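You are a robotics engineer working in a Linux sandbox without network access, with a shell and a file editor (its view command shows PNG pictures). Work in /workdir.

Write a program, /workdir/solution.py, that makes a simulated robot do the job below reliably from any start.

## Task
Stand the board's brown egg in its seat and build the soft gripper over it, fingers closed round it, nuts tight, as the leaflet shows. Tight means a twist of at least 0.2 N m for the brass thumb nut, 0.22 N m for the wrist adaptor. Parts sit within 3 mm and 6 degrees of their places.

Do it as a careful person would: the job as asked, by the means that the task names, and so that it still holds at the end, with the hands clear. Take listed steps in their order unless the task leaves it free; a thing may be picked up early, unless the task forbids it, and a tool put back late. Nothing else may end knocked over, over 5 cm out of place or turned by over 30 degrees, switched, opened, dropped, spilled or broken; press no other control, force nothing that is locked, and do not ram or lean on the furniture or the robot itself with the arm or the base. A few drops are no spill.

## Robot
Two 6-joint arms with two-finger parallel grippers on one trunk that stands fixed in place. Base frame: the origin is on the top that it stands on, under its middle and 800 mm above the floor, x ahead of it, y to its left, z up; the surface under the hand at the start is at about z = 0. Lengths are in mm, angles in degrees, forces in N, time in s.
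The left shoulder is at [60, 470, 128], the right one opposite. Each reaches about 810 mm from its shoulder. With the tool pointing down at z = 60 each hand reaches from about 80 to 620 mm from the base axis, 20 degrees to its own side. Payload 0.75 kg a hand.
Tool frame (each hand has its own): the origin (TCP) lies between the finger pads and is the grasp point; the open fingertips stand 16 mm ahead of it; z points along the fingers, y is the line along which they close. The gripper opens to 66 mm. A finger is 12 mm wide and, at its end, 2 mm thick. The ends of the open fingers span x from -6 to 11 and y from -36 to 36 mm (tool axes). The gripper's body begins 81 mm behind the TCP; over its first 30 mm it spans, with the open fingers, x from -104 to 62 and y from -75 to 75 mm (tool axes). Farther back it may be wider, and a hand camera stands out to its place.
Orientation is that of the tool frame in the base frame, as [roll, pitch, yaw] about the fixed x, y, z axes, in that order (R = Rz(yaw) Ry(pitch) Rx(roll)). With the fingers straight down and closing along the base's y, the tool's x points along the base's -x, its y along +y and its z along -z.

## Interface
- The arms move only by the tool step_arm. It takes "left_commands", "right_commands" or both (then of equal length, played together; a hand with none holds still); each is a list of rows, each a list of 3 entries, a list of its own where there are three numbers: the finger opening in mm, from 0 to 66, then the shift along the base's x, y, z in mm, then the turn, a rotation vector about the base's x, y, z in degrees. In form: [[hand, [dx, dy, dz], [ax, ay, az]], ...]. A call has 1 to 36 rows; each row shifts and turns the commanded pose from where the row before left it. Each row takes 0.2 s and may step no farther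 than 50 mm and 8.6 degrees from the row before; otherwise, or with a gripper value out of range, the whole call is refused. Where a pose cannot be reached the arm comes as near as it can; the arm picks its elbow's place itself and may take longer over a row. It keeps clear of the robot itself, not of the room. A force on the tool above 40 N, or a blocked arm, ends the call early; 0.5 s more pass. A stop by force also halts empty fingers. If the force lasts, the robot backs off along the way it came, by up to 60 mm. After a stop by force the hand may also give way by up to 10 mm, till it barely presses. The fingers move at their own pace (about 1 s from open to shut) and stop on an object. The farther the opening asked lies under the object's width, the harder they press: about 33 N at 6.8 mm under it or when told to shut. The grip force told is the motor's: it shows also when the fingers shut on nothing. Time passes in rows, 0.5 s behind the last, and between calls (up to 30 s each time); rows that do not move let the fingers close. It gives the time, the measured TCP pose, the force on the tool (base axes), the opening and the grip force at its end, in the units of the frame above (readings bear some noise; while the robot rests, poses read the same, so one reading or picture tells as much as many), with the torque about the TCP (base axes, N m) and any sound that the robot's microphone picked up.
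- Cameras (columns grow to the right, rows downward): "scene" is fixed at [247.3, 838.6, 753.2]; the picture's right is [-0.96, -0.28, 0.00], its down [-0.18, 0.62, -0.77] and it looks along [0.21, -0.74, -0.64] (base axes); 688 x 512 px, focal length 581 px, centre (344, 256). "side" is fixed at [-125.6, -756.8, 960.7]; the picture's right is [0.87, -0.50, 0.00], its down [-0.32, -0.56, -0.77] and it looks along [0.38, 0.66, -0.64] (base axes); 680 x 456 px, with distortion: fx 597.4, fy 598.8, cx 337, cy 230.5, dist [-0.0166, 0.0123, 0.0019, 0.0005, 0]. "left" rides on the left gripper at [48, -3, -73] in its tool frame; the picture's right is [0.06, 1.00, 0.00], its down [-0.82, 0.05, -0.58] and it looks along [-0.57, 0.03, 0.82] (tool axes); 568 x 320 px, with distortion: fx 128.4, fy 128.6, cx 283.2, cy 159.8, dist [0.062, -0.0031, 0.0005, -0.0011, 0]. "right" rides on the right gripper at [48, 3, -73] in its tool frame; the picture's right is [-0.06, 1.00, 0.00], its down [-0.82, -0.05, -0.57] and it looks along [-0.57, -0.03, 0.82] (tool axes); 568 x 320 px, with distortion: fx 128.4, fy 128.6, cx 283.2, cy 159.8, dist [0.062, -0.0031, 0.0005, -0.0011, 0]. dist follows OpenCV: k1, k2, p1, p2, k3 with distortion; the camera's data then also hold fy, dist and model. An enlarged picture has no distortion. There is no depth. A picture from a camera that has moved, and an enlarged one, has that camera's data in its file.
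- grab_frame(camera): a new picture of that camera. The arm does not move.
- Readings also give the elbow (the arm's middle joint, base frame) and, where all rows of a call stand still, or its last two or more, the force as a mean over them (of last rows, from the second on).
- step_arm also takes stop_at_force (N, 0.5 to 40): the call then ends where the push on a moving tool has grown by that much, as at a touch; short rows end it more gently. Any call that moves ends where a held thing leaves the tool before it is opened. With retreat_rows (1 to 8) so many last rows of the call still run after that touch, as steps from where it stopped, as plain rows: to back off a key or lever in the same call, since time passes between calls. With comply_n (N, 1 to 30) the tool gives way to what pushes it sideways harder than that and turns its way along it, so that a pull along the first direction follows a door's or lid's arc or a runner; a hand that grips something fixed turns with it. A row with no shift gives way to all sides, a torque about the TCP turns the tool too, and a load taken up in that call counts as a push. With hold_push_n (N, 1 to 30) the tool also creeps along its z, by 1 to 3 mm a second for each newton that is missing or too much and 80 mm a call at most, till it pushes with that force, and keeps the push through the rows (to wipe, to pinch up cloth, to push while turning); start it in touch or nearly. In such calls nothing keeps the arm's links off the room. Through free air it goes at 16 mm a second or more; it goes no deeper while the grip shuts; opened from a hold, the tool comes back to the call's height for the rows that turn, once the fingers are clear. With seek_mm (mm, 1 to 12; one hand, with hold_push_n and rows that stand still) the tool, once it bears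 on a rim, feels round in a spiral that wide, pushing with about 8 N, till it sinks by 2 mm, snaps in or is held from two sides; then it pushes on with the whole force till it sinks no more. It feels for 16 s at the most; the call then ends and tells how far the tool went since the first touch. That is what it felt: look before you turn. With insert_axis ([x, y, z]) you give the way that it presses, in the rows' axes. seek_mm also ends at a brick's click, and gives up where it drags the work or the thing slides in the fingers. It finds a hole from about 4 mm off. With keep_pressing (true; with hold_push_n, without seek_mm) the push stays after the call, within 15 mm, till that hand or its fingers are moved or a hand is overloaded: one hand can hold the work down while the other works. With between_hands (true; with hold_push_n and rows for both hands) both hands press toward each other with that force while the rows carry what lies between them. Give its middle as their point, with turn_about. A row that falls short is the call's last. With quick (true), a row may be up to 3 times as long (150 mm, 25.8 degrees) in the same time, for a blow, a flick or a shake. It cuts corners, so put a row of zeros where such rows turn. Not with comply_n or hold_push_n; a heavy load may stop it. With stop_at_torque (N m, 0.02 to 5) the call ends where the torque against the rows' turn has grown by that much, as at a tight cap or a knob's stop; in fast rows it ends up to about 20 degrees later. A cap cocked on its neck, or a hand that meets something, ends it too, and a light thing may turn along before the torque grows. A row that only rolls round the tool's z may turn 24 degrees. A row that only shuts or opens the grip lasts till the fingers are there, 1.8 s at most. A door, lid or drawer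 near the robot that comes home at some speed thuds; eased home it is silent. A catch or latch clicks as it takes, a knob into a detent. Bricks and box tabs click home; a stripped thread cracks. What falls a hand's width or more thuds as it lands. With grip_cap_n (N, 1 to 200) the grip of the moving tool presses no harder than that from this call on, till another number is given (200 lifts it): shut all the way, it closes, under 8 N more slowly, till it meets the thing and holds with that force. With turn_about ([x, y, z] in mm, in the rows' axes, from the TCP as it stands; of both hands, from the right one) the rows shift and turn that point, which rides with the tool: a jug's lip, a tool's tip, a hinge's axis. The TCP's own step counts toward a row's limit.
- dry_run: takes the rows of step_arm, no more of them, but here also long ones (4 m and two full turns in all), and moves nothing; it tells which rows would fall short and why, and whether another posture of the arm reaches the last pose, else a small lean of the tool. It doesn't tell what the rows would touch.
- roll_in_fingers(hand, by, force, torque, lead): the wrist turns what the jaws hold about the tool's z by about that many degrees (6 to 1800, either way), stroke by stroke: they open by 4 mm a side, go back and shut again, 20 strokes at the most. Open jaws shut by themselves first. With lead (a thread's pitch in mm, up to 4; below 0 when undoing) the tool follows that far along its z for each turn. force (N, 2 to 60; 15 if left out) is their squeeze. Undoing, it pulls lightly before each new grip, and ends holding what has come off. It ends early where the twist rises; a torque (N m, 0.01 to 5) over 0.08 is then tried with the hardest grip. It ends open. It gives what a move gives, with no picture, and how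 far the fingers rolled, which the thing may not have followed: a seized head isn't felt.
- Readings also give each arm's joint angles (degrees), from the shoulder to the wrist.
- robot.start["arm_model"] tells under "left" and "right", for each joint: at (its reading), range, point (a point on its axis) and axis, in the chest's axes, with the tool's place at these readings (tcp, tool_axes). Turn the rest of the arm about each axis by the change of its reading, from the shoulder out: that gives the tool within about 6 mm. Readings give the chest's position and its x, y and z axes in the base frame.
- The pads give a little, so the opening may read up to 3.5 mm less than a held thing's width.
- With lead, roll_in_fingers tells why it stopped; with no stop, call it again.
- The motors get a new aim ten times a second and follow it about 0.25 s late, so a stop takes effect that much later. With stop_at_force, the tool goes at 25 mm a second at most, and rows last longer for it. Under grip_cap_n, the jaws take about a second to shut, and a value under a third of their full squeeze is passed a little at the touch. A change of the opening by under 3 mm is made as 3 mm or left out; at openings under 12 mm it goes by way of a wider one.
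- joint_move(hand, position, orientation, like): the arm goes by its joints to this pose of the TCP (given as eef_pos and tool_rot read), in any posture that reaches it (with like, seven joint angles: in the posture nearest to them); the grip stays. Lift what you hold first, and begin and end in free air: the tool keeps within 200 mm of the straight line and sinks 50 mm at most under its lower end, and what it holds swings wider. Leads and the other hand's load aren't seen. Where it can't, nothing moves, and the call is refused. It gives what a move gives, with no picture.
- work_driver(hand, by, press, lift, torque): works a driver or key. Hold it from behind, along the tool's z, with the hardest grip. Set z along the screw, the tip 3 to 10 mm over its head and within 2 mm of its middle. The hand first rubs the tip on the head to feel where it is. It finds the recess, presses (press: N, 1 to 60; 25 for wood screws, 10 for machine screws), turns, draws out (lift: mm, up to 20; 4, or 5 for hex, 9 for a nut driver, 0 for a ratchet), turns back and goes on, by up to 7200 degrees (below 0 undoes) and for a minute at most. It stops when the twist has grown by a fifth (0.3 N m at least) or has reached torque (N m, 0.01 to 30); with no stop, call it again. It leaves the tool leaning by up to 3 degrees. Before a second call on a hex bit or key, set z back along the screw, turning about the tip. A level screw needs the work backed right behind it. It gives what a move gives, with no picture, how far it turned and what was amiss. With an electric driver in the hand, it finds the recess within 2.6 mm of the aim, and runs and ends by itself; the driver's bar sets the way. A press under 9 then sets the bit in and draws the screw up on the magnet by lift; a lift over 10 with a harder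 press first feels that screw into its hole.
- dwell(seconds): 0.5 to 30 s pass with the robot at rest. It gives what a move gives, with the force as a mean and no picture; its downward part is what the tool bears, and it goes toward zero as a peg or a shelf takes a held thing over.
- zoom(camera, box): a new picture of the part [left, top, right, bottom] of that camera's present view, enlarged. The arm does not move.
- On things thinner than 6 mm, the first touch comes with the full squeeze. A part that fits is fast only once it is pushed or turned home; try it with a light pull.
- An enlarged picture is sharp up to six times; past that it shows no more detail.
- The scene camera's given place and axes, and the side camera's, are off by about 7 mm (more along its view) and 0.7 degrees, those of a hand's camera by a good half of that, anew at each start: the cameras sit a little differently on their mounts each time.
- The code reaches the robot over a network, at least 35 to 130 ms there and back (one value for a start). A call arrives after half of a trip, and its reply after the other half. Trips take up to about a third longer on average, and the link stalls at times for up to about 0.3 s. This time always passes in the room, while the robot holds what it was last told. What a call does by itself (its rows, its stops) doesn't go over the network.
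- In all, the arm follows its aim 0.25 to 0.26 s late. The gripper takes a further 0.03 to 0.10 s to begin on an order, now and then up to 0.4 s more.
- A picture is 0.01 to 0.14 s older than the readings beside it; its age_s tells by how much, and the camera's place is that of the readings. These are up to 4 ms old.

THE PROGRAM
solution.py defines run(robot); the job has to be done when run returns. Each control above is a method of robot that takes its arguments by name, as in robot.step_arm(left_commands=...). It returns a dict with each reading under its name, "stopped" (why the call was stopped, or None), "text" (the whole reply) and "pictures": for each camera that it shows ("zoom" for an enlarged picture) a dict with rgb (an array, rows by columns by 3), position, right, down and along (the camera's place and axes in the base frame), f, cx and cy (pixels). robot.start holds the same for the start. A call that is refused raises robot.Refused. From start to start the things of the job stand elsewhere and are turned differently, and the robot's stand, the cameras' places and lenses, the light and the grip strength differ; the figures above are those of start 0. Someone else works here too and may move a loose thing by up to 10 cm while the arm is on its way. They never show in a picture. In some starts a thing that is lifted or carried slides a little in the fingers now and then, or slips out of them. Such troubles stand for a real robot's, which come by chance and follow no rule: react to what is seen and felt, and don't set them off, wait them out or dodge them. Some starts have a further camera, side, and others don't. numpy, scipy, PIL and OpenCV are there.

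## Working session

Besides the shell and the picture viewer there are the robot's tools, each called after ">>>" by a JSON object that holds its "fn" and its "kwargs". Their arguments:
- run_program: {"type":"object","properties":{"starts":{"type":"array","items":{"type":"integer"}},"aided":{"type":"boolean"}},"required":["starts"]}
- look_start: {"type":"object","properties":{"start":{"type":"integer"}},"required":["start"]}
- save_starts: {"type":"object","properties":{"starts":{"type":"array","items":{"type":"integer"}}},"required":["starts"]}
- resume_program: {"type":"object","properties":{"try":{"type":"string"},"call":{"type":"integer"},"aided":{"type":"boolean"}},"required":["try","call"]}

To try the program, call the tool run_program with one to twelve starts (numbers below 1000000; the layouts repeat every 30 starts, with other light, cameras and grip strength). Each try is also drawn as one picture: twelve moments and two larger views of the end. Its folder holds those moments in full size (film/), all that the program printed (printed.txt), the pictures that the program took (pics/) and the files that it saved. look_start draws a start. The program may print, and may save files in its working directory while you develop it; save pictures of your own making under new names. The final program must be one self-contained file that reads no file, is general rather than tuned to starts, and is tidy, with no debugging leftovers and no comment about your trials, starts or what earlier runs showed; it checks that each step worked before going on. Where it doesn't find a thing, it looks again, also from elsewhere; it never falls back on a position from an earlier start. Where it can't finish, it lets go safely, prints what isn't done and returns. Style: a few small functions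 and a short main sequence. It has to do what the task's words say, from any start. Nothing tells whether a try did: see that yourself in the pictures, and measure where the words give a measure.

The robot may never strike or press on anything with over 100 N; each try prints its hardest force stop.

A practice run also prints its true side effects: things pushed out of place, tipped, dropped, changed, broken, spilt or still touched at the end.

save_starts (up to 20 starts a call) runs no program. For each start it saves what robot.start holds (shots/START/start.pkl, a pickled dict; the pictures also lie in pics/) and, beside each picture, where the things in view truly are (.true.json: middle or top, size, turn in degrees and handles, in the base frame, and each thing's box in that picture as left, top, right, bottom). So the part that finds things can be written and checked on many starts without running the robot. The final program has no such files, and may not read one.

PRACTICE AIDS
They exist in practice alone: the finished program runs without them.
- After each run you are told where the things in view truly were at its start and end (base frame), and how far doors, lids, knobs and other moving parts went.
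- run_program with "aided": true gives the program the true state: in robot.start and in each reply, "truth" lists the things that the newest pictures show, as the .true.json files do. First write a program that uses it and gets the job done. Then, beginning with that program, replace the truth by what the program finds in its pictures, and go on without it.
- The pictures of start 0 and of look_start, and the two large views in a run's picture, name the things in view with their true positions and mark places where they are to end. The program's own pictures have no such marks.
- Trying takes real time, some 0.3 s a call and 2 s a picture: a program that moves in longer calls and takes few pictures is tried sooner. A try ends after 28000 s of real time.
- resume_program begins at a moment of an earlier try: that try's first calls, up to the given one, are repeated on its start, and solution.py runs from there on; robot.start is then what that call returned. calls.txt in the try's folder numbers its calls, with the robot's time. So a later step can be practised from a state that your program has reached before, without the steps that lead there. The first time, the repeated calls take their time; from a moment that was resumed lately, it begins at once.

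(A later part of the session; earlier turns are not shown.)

```bash
cd /workdir; cat src/d_belief.py; sed -n 1,112p src/g_cell.py; sed -n 132,275p src/g_cell.py
```

```text
# ------------------------------------------------------------------------------------------------ belief

class Thing:
    """Something rigid, placed in the frame of its parent, or in the base frame."""

    def __init__(self, shape, local, parent=None, sway=np.zeros(6)):
        self.shape, self.local, self.parent, self.sway, self.span = shape, local, parent, sway, slice(0)

    def drift(self, scale):
        """The doubt that a push of this size adds."""
        return spread(np.minimum(np.multiply(scale, self.sway), (60, 60, 1, 1, 1, 15)))

    def world(self):
        return self.local if self.parent is None else self.parent.world() @ self.local

    def slope(self):
        return np.eye(6)

    def nudge(self, step):
        self.local = self.local @ untwist(step)


class Belief:
    """A Kalman filter over the errors of all things, arms and cameras."""

    def __init__(self):
        self.nodes, self.cov = [], np.zeros((0, 0))

    def reset(self, node, doubt):
        """Takes a node in, or forgets what was learnt about its errors."""
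        if node not in self.nodes:
            self.nodes.append(node)
            node.span = slice(len(self.cov), len(self.cov) + len(doubt))
            self.cov = np.pad(self.cov, (0, len(doubt)))
        self.cov[node.span] = self.cov[:, node.span] = 0
        return self.loosen(node, doubt)

    def loosen(self, node, doubt):
        self.cov[node.span, node.span] += doubt
        return node

    def jolt(self, thing, scale=1):
        """Allows for a thing, and for all that it stands on, having been pushed."""
        while isinstance(thing, Thing):
            thing = self.loosen(thing, thing.drift(scale)).parent

    def slope(self, thing, other):
        """How the pose of a thing, seen from another, depends on all the errors."""
        slope, back = np.zeros((6, len(self.cov))), inv(thing.world())
        for node, sign in ((thing, 1), (other, -1)):
            while node is not None:
                slope[:, node.span] += sign * adjoint(back @ node.world()) @ node.slope()
                node = node.parent
        return slope

    def doubt(self, thing, other):
        slope = self.slope(thing, other)
        return slope @ self.cov @ slope.T

    def learn(self, thing, camera, fit):
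        """Takes in a fit that started from the present belief. No fit counts as exact."""
        slope, doubt = self.slope(thing, camera), self.doubt(thing, camera)
        eye = (inv(thing.world()) @ camera.world())[:3, 3]
        floor = np.linalg.inv(np.eye(6) + fit.info @ thing.shape.vagueness(eye))
        pull = floor @ (fit.info @ fit.step + np.linalg.solve(doubt + 1e-8 * np.eye(6), fit.step))
        gain = self.cov @ slope.T @ np.linalg.inv(np.eye(6) + floor @ fit.info @ doubt)
        self.cov = self.cov - gain @ floor @ fit.info @ slope @ self.cov
        self.cov = (self.cov + self.cov.T) / 2
        for node in self.nodes:
            node.nudge(gain[node.span] @ pull)

    def adopt(self, thing, parent):
        """From now on the thing moves with this parent."""
        slope = self.slope(thing, parent)
        rows = slope @ self.cov
        self.cov[thing.span], self.cov[:, thing.span] = rows, rows.T
        self.cov[thing.span, thing.span] = rows @ slope.T
        thing.local, thing.parent = inv(np.eye(4) if parent is None else parent.world()) @ thing.world(), parent


def loose(where, shift, turn):
    """The covariance of a pose that may shift, and may turn about a point or in a frame."""
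    carry = adjoint(where if np.ndim(where) == 2 else pose(at=where))
    return carry @ spread(np.broadcast_to(shift, 3), np.broadcast_to(turn, 3)) @ carry.T


# -------------------------------------------------------------------------------------------- work cell

BOARD_TOP = 23
PARKED = np.array([-8, -30, 95, 0, 95, 0.])
GAZE = pose((0, -6, 0), (48, 0, -73))
NUDGED, PUSHED, MOVED = (0, 3), (0, 4, 20), (0, 4, 20, 70)


class Camera(Thing):
    """A camera, fixed in the room or riding on an arm."""

    def __init__(self, robot, name, arm=None):
        self.name, self.first = name, View(robot.start['pictures'][name])
        super().__init__(None, self.first.told if arm is None else inv(arm.reading) @ self.first.told, arm)
        self.mounts, self.colours = [self.local], []

    def board_colour(self):
        return np.median(np.vstack(self.colours or [self.first.rgb[::9, ::9].reshape(-1, 3)]), 0)

    def box(self, centre, radius):
        """The part of the picture that shows a ball, at most six times enlarged."""
        size, middle = self.first.size, move(inv(self.world()), centre)
        pixels = self.first.project(middle + radius * np.r_[np.eye(3), -np.eye(3)])
        half = size / 2 * np.clip((np.ptp(pixels, axis=0) / size).max(), 1 / 6, 1)
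        middle = np.clip((pixels.min(0) + pixels.max(0)) / 2, half, size - half)
        return np.r_[middle - half, middle + half].round(1).tolist()


class Cell:
    """The robot with all that it knows of the things about it. It can look and move."""

    def __init__(self, robot):
        self.robot, self.belief, self.parts, self.refuted, self.begun = robot, Belief(), [], [], False
        self.arms = [Arm(robot, name) for name in ('left', 'right')]
        self.fixed = [Camera(robot, name) for name in robot.start['pictures'] if name not in ('left', 'right')]
        for camera in self.fixed:
            self.belief.reset(camera, spread([8, 8, 12], [.8] * 3))
        for arm in self.arms:
            self.belief.reset(arm, spread([4] * 3, [.4, .4, .1], [.8, .8, .8, 2.5, 2.5, 2.5], PLAY))
            arm.camera = self.belief.reset(Camera(robot, arm.name, arm), spread([3.5] * 3, [.3] * 3))
            arm.jaws = self.belief.reset(Thing(None, np.eye(4), arm), np.zeros((6, 6)))
        self.board = Thing(BOARD, np.eye(4), None, (.45, .45, .05, .01, .01, .08))
        self.mat = Thing(MAT, np.eye(4), self.board)
        self.stand = Thing(STAND, np.eye(4), self.board, (.5, .5, .03, .03, .03, .4))
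        self.station = Thing(STATION, np.eye(4), self.board)
        self.site, self.mishaps, self.drawn, self.chance = None, 0, False, np.random.default_rng(0)

    def things(self):
        return [self.board, self.stand, self.mat] + self.parts

    def support(self, point):
        """What a loose thing at this point lies on."""
        return self.board if within(BOARD_EDGE, move(inv(self.board.world()), point)) else self.mat

    def other(self, arm):
        return self.arms[arm is self.arms[0]]

    def whim(self, *shape):
        """Chance costs that grow with the setbacks, so that a step isn't tried the same way again."""
        return min(self.mishaps, 3) * self.chance.random(shape)

    def stamp(self, view, camera):
        """Gives a view the present beliefs about its camera and about what may block it."""
        view.camera, view.pose = camera, camera.world()
        view.robot = [(arm.jaws, *body) for arm in self.arms for body in arm.bodies()[:1 if arm is camera.parent else 4]]
        view.on_board = inv(self.board.world()) @ view.pose
        return self.refresh(view)

    def refresh(self, view):
        """Brings an older view up to date with the things known now."""
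        view.pose = self.board.world() @ view.on_board
        view.blockers = [(t, t.shape, t.world()) for t in self.things()] + view.robot + [(self, TRUNK, pose())]
        return view

    def snap(self, camera, centre=None, radius=None):
        """A new picture: the whole of it, or a ball enlarged."""
        if centre is None:
            view = View(self.robot.grab_frame(camera=camera.name)['pictures'][camera.name])
        else:
            view = View(self.robot.zoom(camera=camera.name, box=camera.box(centre, radius))['pictures']['zoom'])
        arm = camera.parent
        if arm is not None:
            camera.mounts.append(inv(arm.reading) @ view.told)
            mount = camera.mounts[0] @ untwist(np.median(twist(inv(camera.mounts[0]) @ camera.mounts), 0))
            arm.q = joint_angles(arm.shoulder, arm.side, view.told @ inv(mount))
            kept, play = np.exp(-arm.travel / 25), slice(arm.span.stop - 6, arm.span.stop)
            arm.errors[12:], arm.travel = arm.errors[12:] * kept, 0
            self.belief.cov[play] *= kept
            self.belief.cov[:, play] *= kept
            self.belief.cov[play, play] += spread(PLAY) * (1 - kept ** 2)
        return self.stamp(view, camera)

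    def observe(self, thing, view, least=.5, pushes=(0,)):
        """Looks for a thing where it is believed to be, then as if it had had ever larger pushes, and learns from it.

        Tells whether it was there, or None if the view hardly shows that place.
        """
        camera, before = self.stamp(view, view.camera).camera, self.belief.cov.copy()
        if thing.shape is STATION:
            view.blockers = view.blockers[3:]
        seen = view.marks(thing.shape, thing.world(), thing).weights.sum()
        for k, push in enumerate(push for push in pushes if seen > np.clip(5 * push, 8, 100)):
            self.belief.jolt(thing, push)
            doubt = self.belief.doubt(thing, camera)
            fit = track(thing.shape, thing.world(), doubt, view, thing)
            if fit.score - surprise(fit, doubt) / 300 > least + .03 * k and fit.seen > 8 and surprise(fit, doubt) < 40:
                self.belief.learn(thing, camera, fit)
                self.stamp(view, camera)
                return True
            self.belief.cov = before.copy()
        return None if seen <= max(8, .4 * view.marks(thing.shape, thing.world(), blocked=False).weights.sum()) else False

    def go(self, arm, goal):
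        """Takes the arm to these joint angles, with the other arm out of the way. It creeps through tight places."""
        if goal is not PARKED:
            self.go(self.other(arm), PARKED)
        if arm.near(goal):
            return
        space = self.airspace(arm)
        for need in ((9, -99), (20, 15)):
            arm.lead(pose(), arm.tool(escape(arm, arm.q, space, need, self.chance))[1:])
            end = escape(arm, goal, space, need, self.chance)[::-1]
            if self.travel(arm, end[0], space):
                way = inv(self.board.world()) @ arm.tool(end)
                if len(way) > 1:
                    self.bearings(self.snap(arm.camera))
                    arm.lead(pose(), self.board.world() @ way)
                return
        raise Setback(f'the {arm.name} arm has no free way')

    def delay(self, arm, q):
        """About the seconds that it takes to get there."""
        return effort(arm.q, q) + effort(self.other(arm).q, PARKED)

    def viewpoints(self, arm, target, distance, tilts):
        """Free joint angles from which the hand's camera sees a point."""
        looks = combine(spin(Z, np.arange(0, 360, 30)), spin(Y, 180. - np.array(tilts)))
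        looks = combine(looks, spin(Z, np.arange(0, 360, 45)))
        q = arm.joints(pose(at=target) @ looks @ along(Z, -distance) @ inv(GAZE))
        q = q[leeway(q) > 2]
        q = q[self.clearance(arm)(q) > 20]
        centres, radii = arm.spheres(q)
        return q[(centres[..., 2] - radii).min(1) > BOARD_TOP + 70]

    def hidden(self, points, eye, without=()):
        """Which of the points the things hide from an eye."""
        return np.any([t.shape.hides(move(inv(t.world()), points), move(inv(t.world()), eye))
                       for t in self.things() if t not in without], 0)

    def look(self, arm, centre, radius):
        """An enlarged picture from a hand's camera, whose place a whole picture has shown."""
        self.bearings(self.snap(arm.camera))
        return self.snap(arm.camera, centre, radius)

    def examine(self, centre, radius, earlier=(), without=(), tilts=(10, 25, 40)):
        """A close picture of a ball, from another side than the earlier ones."""
        options, probes = [], centre + min(radius / 2, 8) * np.c_[arc(1, step=60), np.full(7, .5)]
        for arm in self.arms:
            for q in self.viewpoints(arm, centre, 175 + radius, tilts):
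                eye = (arm.tool(q) @ GAZE)[:3, 3]
                apart = min([50] + [angle(eye - centre, view.pose[:3, 3] - centre) for view in earlier])
                cost = self.delay(arm, q) - apart / 6 - min(leeway(q), 15) / 8 + 2 * self.whim()
                options.append((cost, arm, q, eye))
        options = sorted(options, key=lambda option: option[0])
        if not options:
            raise Setback('no camera gets near enough')
        costs = []
        for cost, _, _, eye in options:
            if cost > min(costs, default=np.inf):
                break
            costs.append(cost + 25 * self.hidden(probes, eye, without).mean())
        _, arm, q, _ = options[np.argmin(costs)]
        self.go(arm, q)
        return self.look(arm, centre, radius)

    def find_station(self):
        """Finds board and stand in the first pictures, and the cameras' errors with them."""
        xs, ys, yaws = np.arange(200, 520, 6), np.arange(-330, 330, 6), np.arange(-12, 13, 3)
        places = np.stack(np.meshgrid(xs, ys, BOARD_TOP, indexing='ij'), -1)
        edges, votes = STATION.edges[::6], []
        edges = edges[edges[:, 8] >= 0]
        for turn in spin(Z, yaws):
            points, tangents = places + move(turn, edges[:, :3]), move(turn, edges[:, 3:6])
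            votes.append(0)
            for view in [camera.first for camera in self.fixed]:
                pixels = view.pixel(points)
                across = (view.pixel(points + tangents) - pixels)[..., ::-1] * (1, -1)
                votes[-1] += cv2.dilate(view.support(pixels, across, 3).mean(-1), np.ones((5, 5)))
        k, i, j = np.unravel_index(np.argmax([cv2.blur(v, (5, 5)) for v in votes]), np.shape(votes))
        self.board.local = pose(yaws[k] * Z, places[i, j, 0])
        self.belief.reset(self.board, spread(15, 15, .1, .02, .02, 2))
        self.belief.reset(self.stand, spread(1.5, 1.5, .1, .05, .05, .8))
        self.belief.reset(self.mat, spread(1, 1, .3, .02, .02, .1))
        self.belief.reset(self.station, np.zeros((6, 6)))
        for camera in self.fixed:
            self.observe(self.station, self.stamp(camera.first, camera), .6)
            self.sample_board(camera.first)
        for arm in self.arms:
            self.bearings(self.stamp(arm.camera.first, arm.camera))

    def bearings(self, view):
        """Learns from a whole picture of a hand's camera where that camera is."""
        arm = view.camera.parent
        if arm.load is None:
            arm.jaws.shape = jaws_shape(round(arm.width, 1))
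            self.observe(arm.jaws, view, .7)
        for thing in (self.board, self.mat) if self.begun else [self.station]:
            self.observe(thing, view, .64, (0,) if thing is self.mat else PUSHED)
        self.review(view)
        self.sample_board(view)

    def review(self, view, also=None, pushes=PUSHED):
        """Learns from a picture where the stand and the large parts on it are. Tells whether any was seen."""
        large = [part for part in self.parts if part.placed and part.shape in (PALM, MANIFOLD)]
        things = dict.fromkeys(large + [self.stand] * self.begun + [also] * (also is not None))
        return any([self.observe(thing, view, .6, pushes) for thing in things])

    def regain(self):
        """Finds board and stand again from the fixed cameras, wherever they have got to."""
        for camera in self.fixed:
            self.observe(self.board, self.snap(camera), .62, MOVED)
        return any([self.review(self.snap(camera, move(self.stand.world(), 100 * Z), 190), pushes=MOVED)
                    for camera in self.fixed])

    def sample_board(self, view):
        """Notes the board's colour in a picture. All tints are judged by it."""
        spots = move(self.board.world(), grid(rect(-105, 140, -290, 295), 20, 1))
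        u, v = view.pixel(spots[view.shows(spots)]).astype(int).T
        if len(u) > 30 and len(view.camera.colours) < 12:
            view.camera.colours.append(view.rgb[v, u])

    def survey(self, spots):
        """Pictures from the hands' cameras that show each spot from two sides, as far as that can be."""
        views, options = [], []
        targets = np.unique((spots / (140, 170, 1000)).round(), axis=0) * (140, 170, 0) + BOARD_TOP * Z
        for arm in self.arms:
            for q in np.vstack([self.viewpoints(arm, target, 380, (10, 30)) for target in targets]):
                eye = arm.tool(q) @ GAZE
                x, y, z = move(inv(eye), spots).T
                shown = (abs(x) < .3 * z) & (abs(y) < .7 * z) & (z < 480)
                shown[shown] = ~self.hidden(spots[shown], eye[:3, 3], self.parts)
                options.append((arm, q, shown[:, None] * unit(eye[:3, 3] - spots)))
        rays, needs = np.array([option[2] for option in options]), np.ones((len(options), len(spots)))
        while len(views) < 12:
            gains = (needs * rays.any(2)).sum(1)
            best = np.argmax(gains / [6 + self.delay(arm, q) for arm, q, _ in options])
            if gains[best] < .015 * len(spots):
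                break
            arm, q, shown = options[best]
            self.go(arm, q)
            views.append(self.look(arm, move(arm.tool(q) @ GAZE, 380 * Z), 150))
            self.observe(self.board if self.begun else self.station, views[-1], .66)
            needs = np.where(shown.any(1), np.where(angle(rays, shown) > 20, needs - .6, needs * .2), needs).clip(0)
        return views
```

```bash
cd /workdir; awk '/watch 802 None/,/watch 834 None/' runs/054_start174/log.txt | cut -c1-280; grep -n "see 91[0-9]\|see 92[0-9]\|see 93[0-9]" runs/054_start174/log.txt | grep -v " ring" | cut -c1-280
```

```text
    watch 802 None True [ 5.3 -0.9  0.4 -0.9  1.  -1.1] F [-8.5 -4.3 -3.2] stand [2.2 2.2 0.  0.2 0.1 2.4]
   EGG 804 t 842 step_arm tilt 11 [359.0, 54.0, 83.0] 55.0
   EGG 806 t 844 step_arm tilt 13 [355.0, 53.0, 85.0] 56.0
    holds 807 False short 24.8 misfit 25.0 mm 1.0 deg
   see 808 right finger True score 0.76 seen 97 sur 6 step [-0.   0.  -0.9 -0.4  0.1 -1.3] doubt [0.1 0.2 1.1 0.5 0.4 0.4]
   see 808 right palm True score 0.29 seen 349 sur 16 / score 0.29 seen 346 sur 7 / score 0.69 seen 383 sur 3 step [-15.2   1.4   1.5   0.5  -2.2   6.9] doubt [2.1 2.1 1.  0.4 0.4 1.3]
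   see 808 right stand True score 0.85 seen 54 sur 4 step [ 5.1  0.5  0.8  0.1 -1.   0.4] doubt [2.7 2.7 1.2 0.6 0.6 2. ]
    watch 808 None True [13.5 -1.8  0.3  0.8 -2.6 -8.1] F [ 9.6 13.1  6.9] stand [-2.3  0.6  0.3  0.3 -0.9  9.1]
   EGG 809 t 845 zoom tilt 11 [350.0, 56.0, 83.0] 61.0
   see 809 scene palm True score 0.84 seen 94 sur 35 step [ 4.1  0.   1.5 -0.4 -0.1  0.5] doubt [1.  1.  0.9 0.2 0.2 0.2]
   see 809 scene stand True score 0.78 seen 181 sur 30 step [-2.5 -0.6 -0.8  0.2  1.1 -0.1] doubt [1.  0.8 1.  0.5 0.2 0.2]
   see 809 scene finger None  step [] doubt [0.4 0.4 1.2 0.5 0.5 0.5]
    watch 809 scene None [16.8 -1.4 -0.1  0.6 -2.5 -8.3] F [ 9.6 13.1  6.9] stand [  4.4 -27.9   0.1   0.4  -0.2   9.2]
   see 810 side palm True score 0.84 seen 98 sur 3 step [ 0.2 -0.  -0.2 -0.1  0.2  0.1] doubt [0.8 0.3 0.7 0.1 0.2 0.1]
   see 810 side stand True score 0.78 seen 266 sur 3 step [-0.3 -0.1 -0.  -0.   0.1  0. ] doubt [0.5 0.3 0.6 0.1 0.1 0.1]
   see 810 side finger None  step [] doubt [0.4 0.4 1.3 0.5 0.5 0.5]
    watch 810 side None [17.1 -1.3 -0.2  0.5 -2.4 -8.3] F [ 9.6 13.1  6.9] stand [  5.2 -29.7   0.1   0.4  -0.1   9.1]
   see 821 right finger True score 0.76 seen 103 sur 2 step [-0.   0.1 -1.   0.   0.   0.8] doubt [0.1 0.2 1.1 0.5 0.4 0.5]
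   see 821 right palm True score 0.72 seen 323 sur 20 step [ 0.8  0.8 -2.6 -0.   0.7  0. ] doubt [0.9 0.7 1.1 0.2 0.2 0.2]
   see 821 right stand True score 0.80 seen 94 sur 2 step [ 0.3  0.5 -0.2  0.1 -0.   0. ] doubt [0.6 0.4 0.6 0.1 0.1 0.1]
    watch 821 None True [30.4  0.3  1.2 -0.8  1.2 -0.4] F [4.3 9.9 1.7] stand [  9.5 -33.9   0.    0.4  -0.1   8.5]
   see 822 scene palm True score 0.86 seen 111 sur 4 step [-0.3 -0.1  0.  -0.1  0.2  0.1] doubt [0.3 0.2 0.4 0.1 0.1 0.1]
   see 822 scene stand True score 0.80 seen 155 sur 3 step [-0.2 -0.   0.1 -0.   0.1  0.1] doubt [0.4 0.2 0.4 0.1 0.1 0.1]
   see 822 scene finger None  step [] doubt [0.3 0.3 1.2 0.5 0.5 0.5]
    watch 822 scene None [30.3  0.2  1.  -0.8  1.3 -0.4] F [4.3 9.9 1.7] stand [  9.1 -34.5   0.1   0.4  -0.1   8.9]
   see 823 side palm True score 0.86 seen 119 sur 5 step [-0.   0.  -0.2 -0.   0.1  0.1] doubt [0.4 0.2 0.4 0.1 0.1 0.1]
   see 823 side stand True score 0.78 seen 273 sur 2 step [-0.1 -0.1  0.  -0.   0.   0. ] doubt [0.4 0.2 0.5 0.1 0.1 0.1]
   see 823 side finger None  step [] doubt [0.3 0.3 1.2 0.5 0.5 0.5]
    watch 823 side None [30.3  0.2  0.9 -0.8  1.4 -0.4] F [4.3 9.9 1.7] stand [  9.4 -34.6   0.1   0.4  -0.1   9. ]
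   see 834 right finger True score 0.77 seen 102 sur 2 step [-0.   0.2 -1.3 -0.  -0.   0.4] doubt [0.1 0.2 1.1 0.5 0.4 0.5]
   see 834 right palm True score 0.72 seen 318 sur 7 step [ 0.1 -0.1 -0.2 -0.   0.3  0. ] doubt [0.4 0.4 0.6 0.1 0.1 0.1]
   see 834 right stand True score 0.81 seen 99 sur 2 step [ 0.2  0.2 -0.1  0.  -0.   0.1] doubt [0.3 0.3 0.4 0.1 0.1 0.1]
    watch 834 None True [28.  -0.1 -0.2 -1.3  1.9 -0.3] F [2.3 3.8 1.1] stand [  9.5 -34.3   0.    0.4  -0.1   9. ]
1056:   see 910 right board True score 0.78 seen 115 sur 2 step [-0.1 -0.  -1.1 -0.   0.  -0.2] doubt [1.  1.8 1.2 0.2 0.2 0.3]
1057:   see 910 right stand True score 0.73 seen 177 sur 2 step [ 0.2 -0.6  0.3 -0.  -0.  -0.1] doubt [0.5 1.  0.7 0.2 0.1 0.2]
1058:   see 913 right board True score 0.81 seen 114 sur 6 step [-0.1  2.4  2.1  0.5  0.1  0.2] doubt [0.8 1.8 1.4 0.2 0.2 0.2]
1059:   see 913 right palm True score 0.85 seen 14 sur 2 step [ 0.3 -0.4 -0.9 -0.1 -0.  -0. ] doubt [0.5 0.7 0.6 0.2 0.2 0.2]
1060:   see 913 right stand True score 0.81 seen 77 sur 10 step [ 0.2 -2.1 -0.8 -0.2  0.1 -0.2] doubt [0.5 0.7 0.4 0.1 0.1 0.2]
1069:   see 915 scene board True score 0.44 seen 399 sur 24 / score 0.47 seen 400 sur 15 / score 0.75 seen 411 sur 32 / score 0.75 seen 410 sur 5 step [  1.9 -47.6  -1.8  -0.    0.5   0. ] doubt [0.4 1.  0.5 0.1 0.2 0.1]
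1070:   see 916 side board True score 0.82 seen 202 sur 1 step [ 0.1 -0.1 -0.1 -0.   0.   0. ] doubt [0.6 0.3 0.8 0.1 0.2 0.1]
1071:   see 917 scene palm False score 0.27 seen 346 sur 6 / score 0.29 seen 345 sur 1 / score 0.68 seen 402 sur 12 / score 0.67 seen 404 sur 1 step [ 5.6 46.5  1.3 -0.2 -0.6 -0.1] doubt [0.9 1.2 0.7 0.2 0.2 0.2]
1072:   see 917 scene stand None score 0.17 seen 152 sur 0 / score 0.22 seen 154 sur 6 / score 0.58 seen 154 sur 12 / score 0.61 seen 30 sur 5 step [-101.5  -13.6   -0.2   -0.6   -0.8   -2.6] doubt [0.7 1.  0.7 0.2 0.2 0.2]
1073:   see 918 side palm False score 0.27 seen 297 sur 2 / score 0.30 seen 269 sur 6 / score 0.68 seen 346 sur 12 / score 0.68 seen 347 sur 1 step [ 5.7 46.5  1.2 -0.1 -0.5 -0. ] doubt [0.9 1.2 0.8 0.2 0.2 0.2]
1074:   see 918 side stand None score 0.14 seen 78 sur 3 / score 0.22 seen 83 sur 10 step [-2.9 -0.6 -0.2  0.1  0.2  4.5] doubt [0.7 1.  0.8 0.2 0.2 0.2]
1078:   see 920 right board True score 0.77 seen 303 sur 7 step [ 0.5 -0.2  2.  -0.  -0.3 -0.2] doubt [1.1 1.  1.5 0.2 0.2 0.2]
1079:   see 920 right stand None score 0.48 seen 76 sur 0 / score 0.51 seen 76 sur 5 step [ 4.7 -0.1 -0.  -0.  -0.  -2.1] doubt [0.5 1.  0.5 0.2 0.2 0.2]
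1080:   see 923 right board True score 0.77 seen 238 sur 3 step [-0.  -0.3  1.   0.  -0.1 -0.1] doubt [1.1 0.9 1.1 0.2 0.2 0.2]
1081:   see 923 right stand None score 0.24 seen 80 sur 3 / score 0.49 seen 87 sur 15 step [ 5.3  9.   0.2 -0.1 -0.1  1.5] doubt [0.4 1.  0.5 0.2 0.2 0.2]
1090:   see 927 right board True score 0.85 seen 111 sur 2 step [-0.6  0.1  0.3 -0.  -0.1  0.1] doubt [0.9 0.8 1.2 0.2 0.1 0.2]
1091:   see 927 right stand False score 0.19 seen 78 sur 1 / score 0.22 seen 89 sur 10 step [-1.3  8.3  0.5 -0.1 -0.   0.7] doubt [0.5 1.  0.5 0.2 0.2 0.2]
1093:   see 932 right board True score 0.85 seen 33 sur 1 step [ 0.   0.3 -0.1  0.1  0.  -0. ] doubt [0.7 0.6 1.  0.1 0.1 0.2]
1094:   see 932 right stand False score 0.25 seen 40 sur 2 / score 0.26 seen 40 sur 1 step [-1.4 -1.7 -0.5 -0.   0.1 -0.5] doubt [0.7 1.  0.8 0.2 0.2 0.2]
1100:   see 934 scene board True score 0.82 seen 395 sur 1 step [ 0.1  0.  -0.1 -0.   0.   0. ] doubt [0.3 0.1 0.3 0.  0.1 0.1]
1101:   see 935 side board True score 0.83 seen 179 sur 0 step [-0. -0. -0. -0.  0.  0.] doubt [0.3 0.2 0.3 0.  0.1 0. ]
1102:   see 936 scene palm False score 0.27 seen 349 sur 2 / score 0.30 seen 342 sur 2 / score 0.69 seen 403 sur 12 / score 0.69 seen 403 sur 1 step [ 6.3 46.1  1.1 -0.1 -0.3  0.1] doubt [0.6 1.2 0.5 0.2 0.2 0.2]
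1103:   see 936 scene stand True score 0.18 seen 294 sur 3 / score 0.27 seen 289 sur 18 / score 0.72 seen 277 sur 18 step [ 8.6 47.2 -1.2  0.7 -1.3  0.4] doubt [0.4 1.  0.5 0.2 0.2 0.2]
1104:   see 937 side palm True score 0.77 seen 289 sur 39 step [ 1.3  0.8  1.8 -0.5  0.5 -0.3] doubt [1.  0.5 1.1 0.2 0.2 0.2]
1105:   see 937 side stand True score 0.77 seen 281 sur 9 step [-1.3  0.7  0.1 -0.1  0.2 -0.1] doubt [1.  0.6 1.  0.1 0.1 0.1]
1109:   see 939 right board True score 0.83 seen 206 sur 29 step [11.8 -9.7  0.8 -0.1 -0.1  1.8] doubt [3.8 5.1 1.6 0.3 0.2 0.6]
1110:   see 939 right stand True score 0.78 seen 118 sur 17 step [ 2.2  0.9 -2.   0.   0.1  0. ] doubt [0.6 0.4 0.7 0.1 0.1 0.1]
```

```bash
cd /workdir; for s in 162 163 166 167 150 170 173 176; do echo "== $s"; grep -v "   EGG" runs/054_start$s/log.txt | sed -n '/FIT manifold/,/keep_home calls/p' | grep -E "HOME|touch|poke|keep_home|TRUTH|finger True|finger False|finger None" | sed -E 's/seat [^;]*; //; s/egg [^;]*; //; s/ring [^;]*; //g; s/stand .*//' | grep -v "   see" | cut -c1-240; done
```

```text
== 162
    touch left [-1.0, 0.0, 0.0] x [-0.0, 0.0, -1.0] short 4.2
    TRUTH touch palm [-23, -27, 203] y150 t0; finger [3, 19, 146] y60 t0; finger [1, -48, 146] y-60 t0; finger [-56, -17, 146] y-180 t0; 
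poke finger calls 822-848 t 846 cpu 1.0 
    touch left [-0.87, 0.0, -0.5] x [0.5, 0.0, -0.87] short 2.9
    TRUTH touch palm [-23, -28, 203] y150 t0; finger [1, 15, 146] y61 t0; finger [1, -49, 146] y-60 t0; finger [-56, -17, 146] y-180 t0; 
poke finger calls 857-881 t 874 cpu 0.9 
    touch left [-0.87, 0.0, -0.5] x [0.5, 0.0, -0.87] short 1.3
    TRUTH touch palm [-22, -28, 203] y150 t0; finger [2, 15, 146] y61 t0; finger [2, -48, 146] y-60 t0; finger [-52, -17, 146] y-179 t0; 
poke finger calls 883-905 t 890 cpu 0.9 
    HOME [array([ 0.1,  0.5, -0.6,  0.1, -0.9,  0.7]), array([ 0.5, -0.3, -0.3, -0.2, -0.9, -0.4]), array([0., 0., 0., 0., 0., 0.])]
    TRUTH home palm [-22, -28, 203] y150 t0; finger [3, 15, 146] y61 t0; finger [3, -48, 146] y-60 t0; finger [-52, -17, 146] y-179 t0; 
keep_home calls 820-905 t 890 cpu 6.2 
== 163
    touch right [-0.64, 0.77, 0.0] x [0.0, -0.0, 1.0] short 3.4
    TRUTH touch palm [-4, -16, 203] y-90 t0; finger [1, 16, 146] y60 t0; finger [2, -50, 146] y-60 t0; finger [-55, -16, 146] y180 t0; nut [-103, -19, 30] y83 t0; 
poke finger calls 952-978 t 1109 cpu 0.7 
    touch right [-0.91, 0.42, 0.0] x [-0.0, 0.0, -1.0] short 1.5
    TRUTH touch palm [-4, -16, 203] y-90 t0; finger [1, 16, 146] y60 t0; finger [1, -48, 146] y-61 t0; finger [-55, -16, 146] y180 t0; nut [-103, -19, 30] y83 t0; 
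poke finger calls 980-1003 t 1132 cpu 0.6 
    HOME [array([-0.3,  0.5, -0.9,  0.3,  0.6, -0.5]), array([ 0.1, -0. ,  0. ,  0. , -0. , -0. ]), array([ 0.7,  0.8, -1.1,  0.6,  0.4, -1.4])]
    TRUTH home palm [-4, -16, 203] y-90 t0; finger [1, 15, 146] y60 t0; finger [1, -48, 146] y-63 t0; finger [-55, -16, 146] y179 t0; nut [-103, -19, 30] y83 t0; 
keep_home calls 948-1005 t 1132 cpu 3.6 
== 166
    touch left [-1.0, 0.0, 0.0] x [-0.0, 0.0, -1.0] short 2.0
    TRUTH touch palm [-21, -28, 203] y150 t0; finger [3, 16, 146] y60 t0; finger [5, -51, 146] y-60 t0; finger [-51, -17, 146] y180 t0; 
poke finger calls 940-966 t 1038 cpu 0.6 
    touch right [-0.97, 0.0, -0.26] x [0.26, 0.0, -0.97] short 3.7
    TRUTH touch palm [-22, -28, 203] y150 t0; finger [2, 15, 146] y61 t0; finger [4, -52, 146] y-60 t0; finger [-52, -17, 146] y180 t0; 
poke finger calls 973-1000 t 1073 cpu 0.6 
    HOME [array([-0.4,  0. , -0.8, -0.2, -0.8,  0.5]), array([ 0.8, -0.7, -0.1, -0.4, -2. ,  0.4]), array([-0.3,  0.3, -1. ,  1.1,  0. , -0.5])]
    TRUTH home palm [-23, -26, 203] y150 t0; finger [2, 17, 146] y60 t0; finger [1, -47, 146] y-60 t0; finger [-53, -15, 146] y180 t0; 
keep_home calls 935-1007 t 1078 cpu 5.3 
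== 167
    touch left [-1.0, 0.0, 0.0] x [0.0, 0.0, 1.0] short 2.4
    TRUTH touch palm [-22, -27, 203] y150 t0; finger [4, 18, 146] y59 t0; finger [3, -48, 146] y-60 t0; finger [-55, -15, 146] y-180 t0; 
poke finger calls 908-934 t 976 cpu 1.0 
    touch left [-0.88, 0.41, -0.26] x [0.23, -0.11, -0.97] short 2.8
    TRUTH touch palm [-22, -28, 203] y150 t0; finger [2, 15, 146] y61 t0; finger [2, -49, 146] y-60 t0; finger [-55, -17, 146] y180 t0; 
poke finger calls 940-965 t 1002 cpu 1.0 
    HOME [array([ 0.4,  0. , -0.1, -0.1, -0. ,  0.1]), array([ 0. , -0.3, -0.8, -0.2,  0. ,  1.9]), array([ 0.9, -0.3, -0.2, -0.6, -1.4,  0.9])]
    TRUTH home palm [-21, -27, 203] y150 t0; finger [3, 16, 146] y61 t0; finger [3, -48, 146] y-60 t0; finger [-51, -16, 146] y179 t0; 
keep_home calls 906-967 t 1002 cpu 4.5 
== 150
    HOME [array([ 0.8, -0.2, -0.9, -0.4,  0.4,  0.7]), array([-0.1, -0.6, -1.7, -0.7, -0.5,  0.7]), array([ 0.2,  0.1, -1.1,  0.3,  0.1, -1.6])]
    TRUTH home palm [-26, -25, 203] y144 t0; finger [3, 16, 146] y56 t0; finger [-56, -11, 146] y173 t0; finger [-4, -48, 146] y-65 t0; 
keep_home calls 944-953 t 994 cpu 2.7 
== 170
    touch right [-0.78, -0.37, -0.5] x [0.45, 0.21, -0.87] short 2.1
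    TRUTH touch palm [-22, -5, 203] y30 t0; finger [3, 17, 146] y60 t0; finger [-54, -16, 146] y-178 t0; finger [3, -47, 146] y-59 t0; 
poke finger calls 955-980 t 1081 cpu 0.7 
    HOME [array([ 0.8,  0.4, -1.3,  0.2,  0.8, -0.1]), array([ 0. , -0.4, -0.4, -1.4, -1.9, -0.1]), array([ 0.1,  0. , -0.6,  0.2, -0.8,  0. ])]
    TRUTH home palm [-22, -5, 203] y30 t0; finger [3, 17, 146] y60 t0; finger [-52, -16, 146] y-178 t0; finger [3, -48, 146] y-59 t0; 
keep_home calls 949-982 t 1081 cpu 3.1 
== 173
    touch right [-0.87, 0.0, -0.5] x [0.5, 0.0, -0.87] short 4.6
    TRUTH touch palm [-24, -6, 203] y30 t0; finger [1, 15, 146] y61 t0; finger [2, -48, 146] y-60 t0; finger [-58, -17, 146] y-179 t0; nut [-106, -18, 30] y-98 t0; coupling [96, 36, 30] y-73 t90; 
poke finger calls 986-1012 t 1015 cpu 0.9 
    HOME [array([-0.3,  1.1, -0.4,  0.7,  0.1,  1.5]), array([ 0.1,  0.5, -1.3, -0.6,  0.6, -1.2]), array([-0.3,  0.3, -0.7,  0.3, -0.7,  0.7])]
    TRUTH home palm [-22, -6, 203] y30 t0; finger [3, 15, 146] y61 t0; finger [3, -48, 146] y-60 t0; finger [-52, -17, 146] y180 t0; nut [-106, -18, 30] y-98 t0; coupling [96, 36, 30] y-73 t90; 
keep_home calls 980-1014 t 1015 cpu 3.6 
== 176
    touch left [-0.88, -0.41, -0.26] x [0.23, 0.11, -0.97] short 4.9
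    TRUTH touch palm [-11, -7, 203] y124 t0; finger [-44, 21, 146] y-24 t0; finger [30, 21, 146] y34 t0; finger [2, -38, 146] y-86 t0; nut [-63, 73, 30] y26 t0
poke finger calls 1366-1391 t 1542 cpu 0.6 
    HOME [array([ 0.4,  0.4, -1.1,  0.5, -0.2, -0.4]), array([ 0.6, -0.2, -0.9, -0. , -0. , -0. ]), array([-0.1, -0.2, -0.7,  0.3, -0.6, -0.7])]
    TRUTH home palm [-31, -15, 203] y124 t0; finger [-59, 12, 146] y-25 t0; finger [10, 14, 146] y34 t0; finger [-18, -45, 146] y-86 t0; nut [-85, 66, 30] y26 t0; 
keep_home calls 1357-1393 t 1542 cpu 2.7 
```

```bash
cd /workdir; grep -v "   see\|   EGG" runs/054_start176/log.txt | sed -n '/FIT finger 1/,/FIT finger 2/p' | grep -v "watch.* s[ci]" | cut -c1-330 | head -90
```

```text
FIT finger 1
easiest calls 376-376 t 456 cpu 0.7 finger [ 100. -144.  130.] tilt 0 right theta 30 tilt 30 rest None
easiest calls 376-376 t 456 cpu 0.2 finger [ 100. -144.  130.] tilt 0 right theta 30 tilt 30 rest None
    pinch 387-393 [ 0.8  0.8 -1.2  1.9 -0.8  0.7] w 17.8 q [ 43.7   9.3  95.5 -24.7  51.4  58.3]
pick finger calls 376-393 t 479 cpu 1.1 back 50 width 17.8 off [-0.2  0.6 -1.4  2.   0.8 -0.3]
draw_out calls 393-404 t 487 cpu 0.5 
    watch 407 None True [ 10.   -3.3 126.8   0.2  -0.8   0.3] F [-5.3 -7.8 -6.4] stand [-0.1  0.1  0.3  0.1  0.1  0.1]
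    watch 420 None True [37.4  0.9 -1.8  1.  -0.6 -0.4] F [6.1 8.1 1.6] stand [-0.1  0.1  0.3  0.1  0.1  0.1]
bring calls 404-422 t 506 cpu 1.2 
    watch 423 None True [27.6  0.5  0.1  0.2  0.3  0.1] F [ 3.7  5.3 -0.5] stand [-0.1  0.1  0.3  0.1  0.1  0.1]
    watch 436 None True [26.9 -1.1  0.7 -0.4 -2.6  2.1] F [-3.1 -5.5 -2.7] stand [-0.   0.1  0.4  0.   0.1  0. ]
    watch 449 None True [28.  -0.3 -0.  -0.7 -2.9  1.5] F [ 1.6  2.4 -0.5] stand [-0.   0.1  0.4  0.   0.1 -0. ]
    align 422-461 [-1.7 -0.2 -0.3 -0.4 -3.3  1.4] doubt [0.3 0.2 0.4 0.4 0.5 0.5]
    enter False -1.8,-0.2,-0.1|-10  -1.8,-0.2,0.1|-9  -1.6,-0.1,0.2|-9  -1.5,-0.1,0.4|-8  -1.5,-0.2,0.6|-9  -1.3,-0.1,1.3|-2  -0.6,-0.4,0.2|-0  -0.6,-0.4,0.2|-3  -1.8,0.2,0.4|-12  -1.8,0.2,0.6|-9  -1.8,0.3,0.7|-9  -1.7,0.2,0.7|-9  -1.7,0.2,0.7|-9  -1.8,0.2,-0.7|1  -1.9,0.2,-0.7|2  -2.1,0.2,-0.7|0  -2.3,0.3,-0.7|-3  -2.7,0.1,-0.8
    watch 490 None True [26.1 -0.4 -1.4  0.9  0.8  0.2] F [ 6.7 10.6 -1.2] stand [-0.9 -1.   0.5  0.6 -0.5  0.1]
    watch 495 None True [29.3 -1.1 -3.   1.3  3.5 -1.3] F [10.6 16.6  4.2] stand [-1.2 -1.   1.5  1.7 -0.9  1. ]
    watch 497 None True [29.1 -1.1 -3.3  0.7  1.6 -0.8] F [ 9.5 14.4  2.2] stand [-1.3 -2.   1.5  1.8 -0.9  1.4]
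    watch 510 None True [25.4 -0.1 -0.9  0.2  0.2  1.2] F [ 0.6  4.9 -1.5] stand [ 3.8 -4.8  1.4  1.9 -0.7  1.5]
    watch 520 None True [28.1  0.7  3.6  0.5  2.5 -0.4] F [-0.3 -2.4  0.2] stand [15.2 -7.4  0.5  0.2  0.2  0.2]
    align 496-526 [-0.9  0.2  0.3 -0.3 -0.1  0.3] doubt [0.5 0.2 0.7 0.6 0.6 0.6]
    enter True -1.4,0.2,0.1|-7  -2.8,0.4,-0.5|-8  -3.9,0.7,-0.9|-5  -5.2,0.7,-1.5|-6  -5.9,0.6,-1.7|-9  -7.5,-0.7,-1.5|2
    watch 537 None True [13.3 -0.7 -0.7 -0.3  2.1  0.2] F [5.4 9.  2.2] stand [19.   4.4  0.2  0.  -0.   0.6]
    watch 542 None True [ 5.5 -0.4 -0.1 -0.8  2.9 -0.4] F [ 6.6 10.2  1.5] stand [18.6  4.6  0.2  0.  -0.1  0.6]
    watch 547 None True [ 0.4 -0.2 -0.1 -1.1  3.2 -0.7] F [ 7.6 10.9  2.1] stand [18.4  4.7  0.2  0.  -0.1  0.6]
    holds 547 True short 0.8 misfit 1.1 mm 3.4 deg
slide calls 422-547 t 617 cpu 31.2 
release palm calls 547-553 t 625 cpu 0.1 
    misfit 3.1 mm 4.2 deg [-1.7  0.5  2.4  3.3 -2.5  0.6] doubt [1.6 1.7 1.2 0.5 0.5 1.2] stand [-2.9 -2.1  1.2] board [354.5 -56.8  -0.4]
    TRUTH inspect seat [-16, -16, 49] y-131 t0; egg [-17, -16, 83] y-131 t7; palm [-23, -28, 203] y152 t0; finger [0, 15, 146] y61 t0; stand [369, -60, 110] y-89 t0
sits_right finger calls 553-564 t 640 cpu 4.6 False
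PRINT 564 Once more: the finger does not sit right.
    at persist > attempt
    TRUTH setback seat [-16, -16, 49] y-131 t0; egg [-17, -16, 83] y-131 t7; palm [-23, -28, 203] y152 t0; finger [0, 15, 146] y61 t0; stand [369, -60, 110] y-89 t0
    regain True board [352.3 -57.6  -0.4] stand [-3.3 -2.   1.4] F [array([ 4.1, -0.4,  4.7]), array([-5.9, -2.9, -3.7])]
recover calls 564-568 t 640 cpu 0.6 
    holds 568 True short -0.5 misfit 3.4 mm 4.2 deg
    holds 568 True short -0.5 misfit 3.4 mm 4.2 deg
easiest calls 568-568 t 640 cpu 0.4 finger [ 17.4  31.2 171.9] tilt 4 left theta 50 tilt 47 rest None
    pinch 580-582 [ 1.2 -1.6  0.5 -0.  -0.3  1. ] w 13.8 q [ 67.2  21.6  73.6 -30.4  53.6  49.3]
pick finger calls 568-582 t 662 cpu 1.5 back 50 width 13.8 off [ 1.4  0.2 -0.9  1.   0.   0.4]
    holds 582 False short 0.7 misfit 7.7 mm 8.8 deg
    watch 583 None True [3.6 8.8 1.6 5.7 0.9 2.2] F [-2.4  6.9  1. ] stand [-3.8 -2.8  0.4 -0.1  0.2  1.3]
    lead 590 left bearing [6.8] F [-7.6 -6.3  3.2] q [ 64.6  17.9  81.4 -35.5  45.4  50.2]
    watch 596 None False [34.7 -1.7  0.8  0.5 -0.2  1.5] F [-2.2 -2.3  1.7] stand [-3.  -2.8  0.5 -0.1  0.2  1.3]
    lead 600 left bearing [7.4] F [-12.3   6.5   3.4] q [ 63.2  17.6  81.6 -33.8  45.2  47.9]
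    lead 601 left bearing [5.7] F [-12.6  10.6   1.5] q [ 60.8  17.8  81.4 -32.7  44.5  45.6]
    lead 606 left bearing [6.] F [ 9.6 -1.8  1.8] q [ 55.9  14.7  86.4 -19.3  33.9  23.9]
    lead 607 left bearing [8.9] F [10.7  2.2  1.4] q [ 56.2  14.7  86.5 -20.4  34.2  25.4]
    lead 608 left bearing [9.9] F [ 6.4 10.1  0.1] q [ 56.7  14.7  86.4 -21.9  34.8  27.2]
    press 610 1 {} went [-1.8 -1.6  0.1] err [ 53.5 -15.9   0.4   0.4  -1.  -10.4] F [6.1 7.6 3.8] mean [5.6, 9.72, 3.67] w 13.8 t 3.0 
    press 611 1 {} went [-1.3 -1.  -0. ] err [ 51.8 -15.2   0.4   0.4  -0.6 -10.4] F [6.6 6.9 2.9] mean [5.61, 6.74, 3.41] w 13.8 t 3.1 
    press 612 1 {} went [-1.7 -1.3 -0.1] err [ 49.9 -14.3   0.3   0.4  -0.6 -10.6] F [5.1 7.5 3.3] mean [5.71, 7.06, 3.11] w 13.8 t 3.1 
    lead 612 left bearing [11.8 11.8  8.4  8.1] F [5.1 7.5 3.3] q [ 57.5  14.9  85.9 -22.1  35.5  27.7]
slide calls 582-612 SETBACK the left hand met something
PRINT 612 Once more: the left hand met something.
    at persist > attempt > slide > align > align > settle > lead
    TRUTH setback seat [-21, -5, 49] y-163 t0; egg [-22, -4, 83] y-164 t7; palm [-33, -12, 203] y119 t0; finger [16, 14, 146] y47 t1; nut [-62, 80, 30] y25 t0; stand [391, -22, 110] y-121 t0
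    regain True board [354.9 -41.7   3. ] stand [ 19.   26.2 -34.1] F [array([5.1, 7.5, 3.3]), array([2.7, 0. , 3.5])]
    holds 617 False short -4.7 misfit 8.3 mm 20.7 deg
    lead 623 left bearing [5.6 2.8] F [-11.2   3.9   2.9] q [ 53.2  15.9  84.3 -14.5  33.7  17.5]
draw_out calls 617-627 t 722 cpu 1.2 
    watch 631 None True [13.5 -4.6 32.9  0.6  3.   3.1] F [ 0.6 -1.9  2.7] stand [ 18.5  24.7  -0.8  -0.5   2.  -33.3]
    watch 634 None True [ 4.3 12.4 17.7 -0.2  0.6  1. ] F [-7.9  5.  -3. ] stand [ 18.7  24.4  -0.8  -0.5   2.1 -33.3]
bring calls 627-636 t 738 cpu 2.5 
release calls 640-646 t 747 cpu 0.1 
put_down calls 627-646 t 747 cpu 2.6 
unload calls 616-646 t 747 cpu 5.1 
recover calls 612-646 t 747 cpu 13.9 
easiest calls 646-646 t 747 cpu 0.7 finger [ 71.4 268.8  92.6] tilt 46 left theta 50 tilt 6 rest None
    identify ['finger'] 2 evidence -4.7 score 0.29 like 0.34 at [ 55.9 242.7  84.6] tilt 38
confirm finger calls 646-652 SETBACK the finger is not where it was seen
PRINT 652 Once more: the finger is not where it was seen.
    at persist > attempt > choose > choose > confirm > confirm
    TRUTH setback seat [5, -3, 49] y-158 t0; egg [4, -3, 83] y-159 t7; palm [-6, -16, 210] y125 t10; nut [-59, 70, 30] y25 t0
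    regain True board [352.1 -63.2  -0.1] stand [ 43.7  58.1 -26. ] F [array([-8.1,  0.2, -3. ]), array([2.7, 0. , 3.5])]
recover calls 652-656 t 753 cpu 3.1 
easiest calls 656-656 t 753 cpu 0.5 finger [ 100. -200.  130.] tilt 0 right theta 30 tilt 30 rest None
easiest calls 656-656 t 753 cpu 0.2 finger [ 100. -200.  130.] tilt 0 right theta 30 tilt 30 rest None
    pinch 668-670 [-0.1 -0.7  0.2  0.2  0.9 -0.5] w 17.8 q [  37.3    0.6  106.3  -23.    48.8 -127.9]
pick finger calls 656-670 t 783 cpu 3.5 back 50 width 17.8 off [-0.4  0.1  0.2  0.1  0.9 -0.5]
draw_out calls 670-681 t 792 cpu 0.6 
    watch 684 None True [47.9  1.8 -1.6  0.2 -0.9  0.4] F [-5.7 -8.5 -2.7] stand [ 41.3  57.8  -0.7   0.    0.3 -25. ]
    watch 687 None True [42.  -0.3 -1.3 -0.6  1.4  0.1] F [ -7.2 -11.1  -4.4] stand [ 41.4  58.4  -0.6   0.    0.3 -25. ]
bring calls 681-689 t 802 cpu 1.4 
    watch 690 None True [28.4 -1.1 -0.8  0.2  0.3  0.2] F [ 8.6 10.3  2.8] stand [ 41.4  58.3  -0.6  -0.    0.3 -25. ]
    watch 703 None True [28.6  0.4  0.6  0.9 -0.6 -0.6] F [4.1 5.6 2.1] stand [ 41.3  58.3  -0.3  -0.2   0.3 -25. ]
    align 689-705 [-0.2  0.5  0.4  1.1 -1.4 -1. ] doubt [0.2 0.2 0.4 0.4 0.4 0.4]
    enter True -0.2,0.7,0.4|-10  -1.7,1.3,-1.8|-1  -2.1,1.3,-1.9|-4  -2.0,0.7,-2.5|1  -2.3,-1.4,-3.9|-6  -2.4,-1.7,-1.9|-12  -2.2,-1.8,0.8|-15  -1.8,-1.8,2.0|-16  -0.1,-1.8,1.3|-1  0.3,-2.3,1.1|-3  -0.2,-0.0,0.4|-2  -0.2,0.1,0.4|-4  -0.3,0.2,0.3|-4  -2.7,-0.7,-0.9|-11  -2.6,-0.7,-0.9|-1  -3.0,-0.6,-1.0|-7  -4.3,-0.6,-1.0|-11  -8
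    watch 728 None True [12.  -0.5  0.8  2.7  1.3 -0.1] F [ 8.5 10.9  2.1] stand [ 41.1  58.1  -0.3  -0.3   0.4 -25. ]
    watch 733 None True [ 3.9 -2.5  1.1  2.   0.  -1. ] F [6.9 9.9 1.7] stand [ 41.   58.1  -0.4  -0.4   0.4 -25. ]
```

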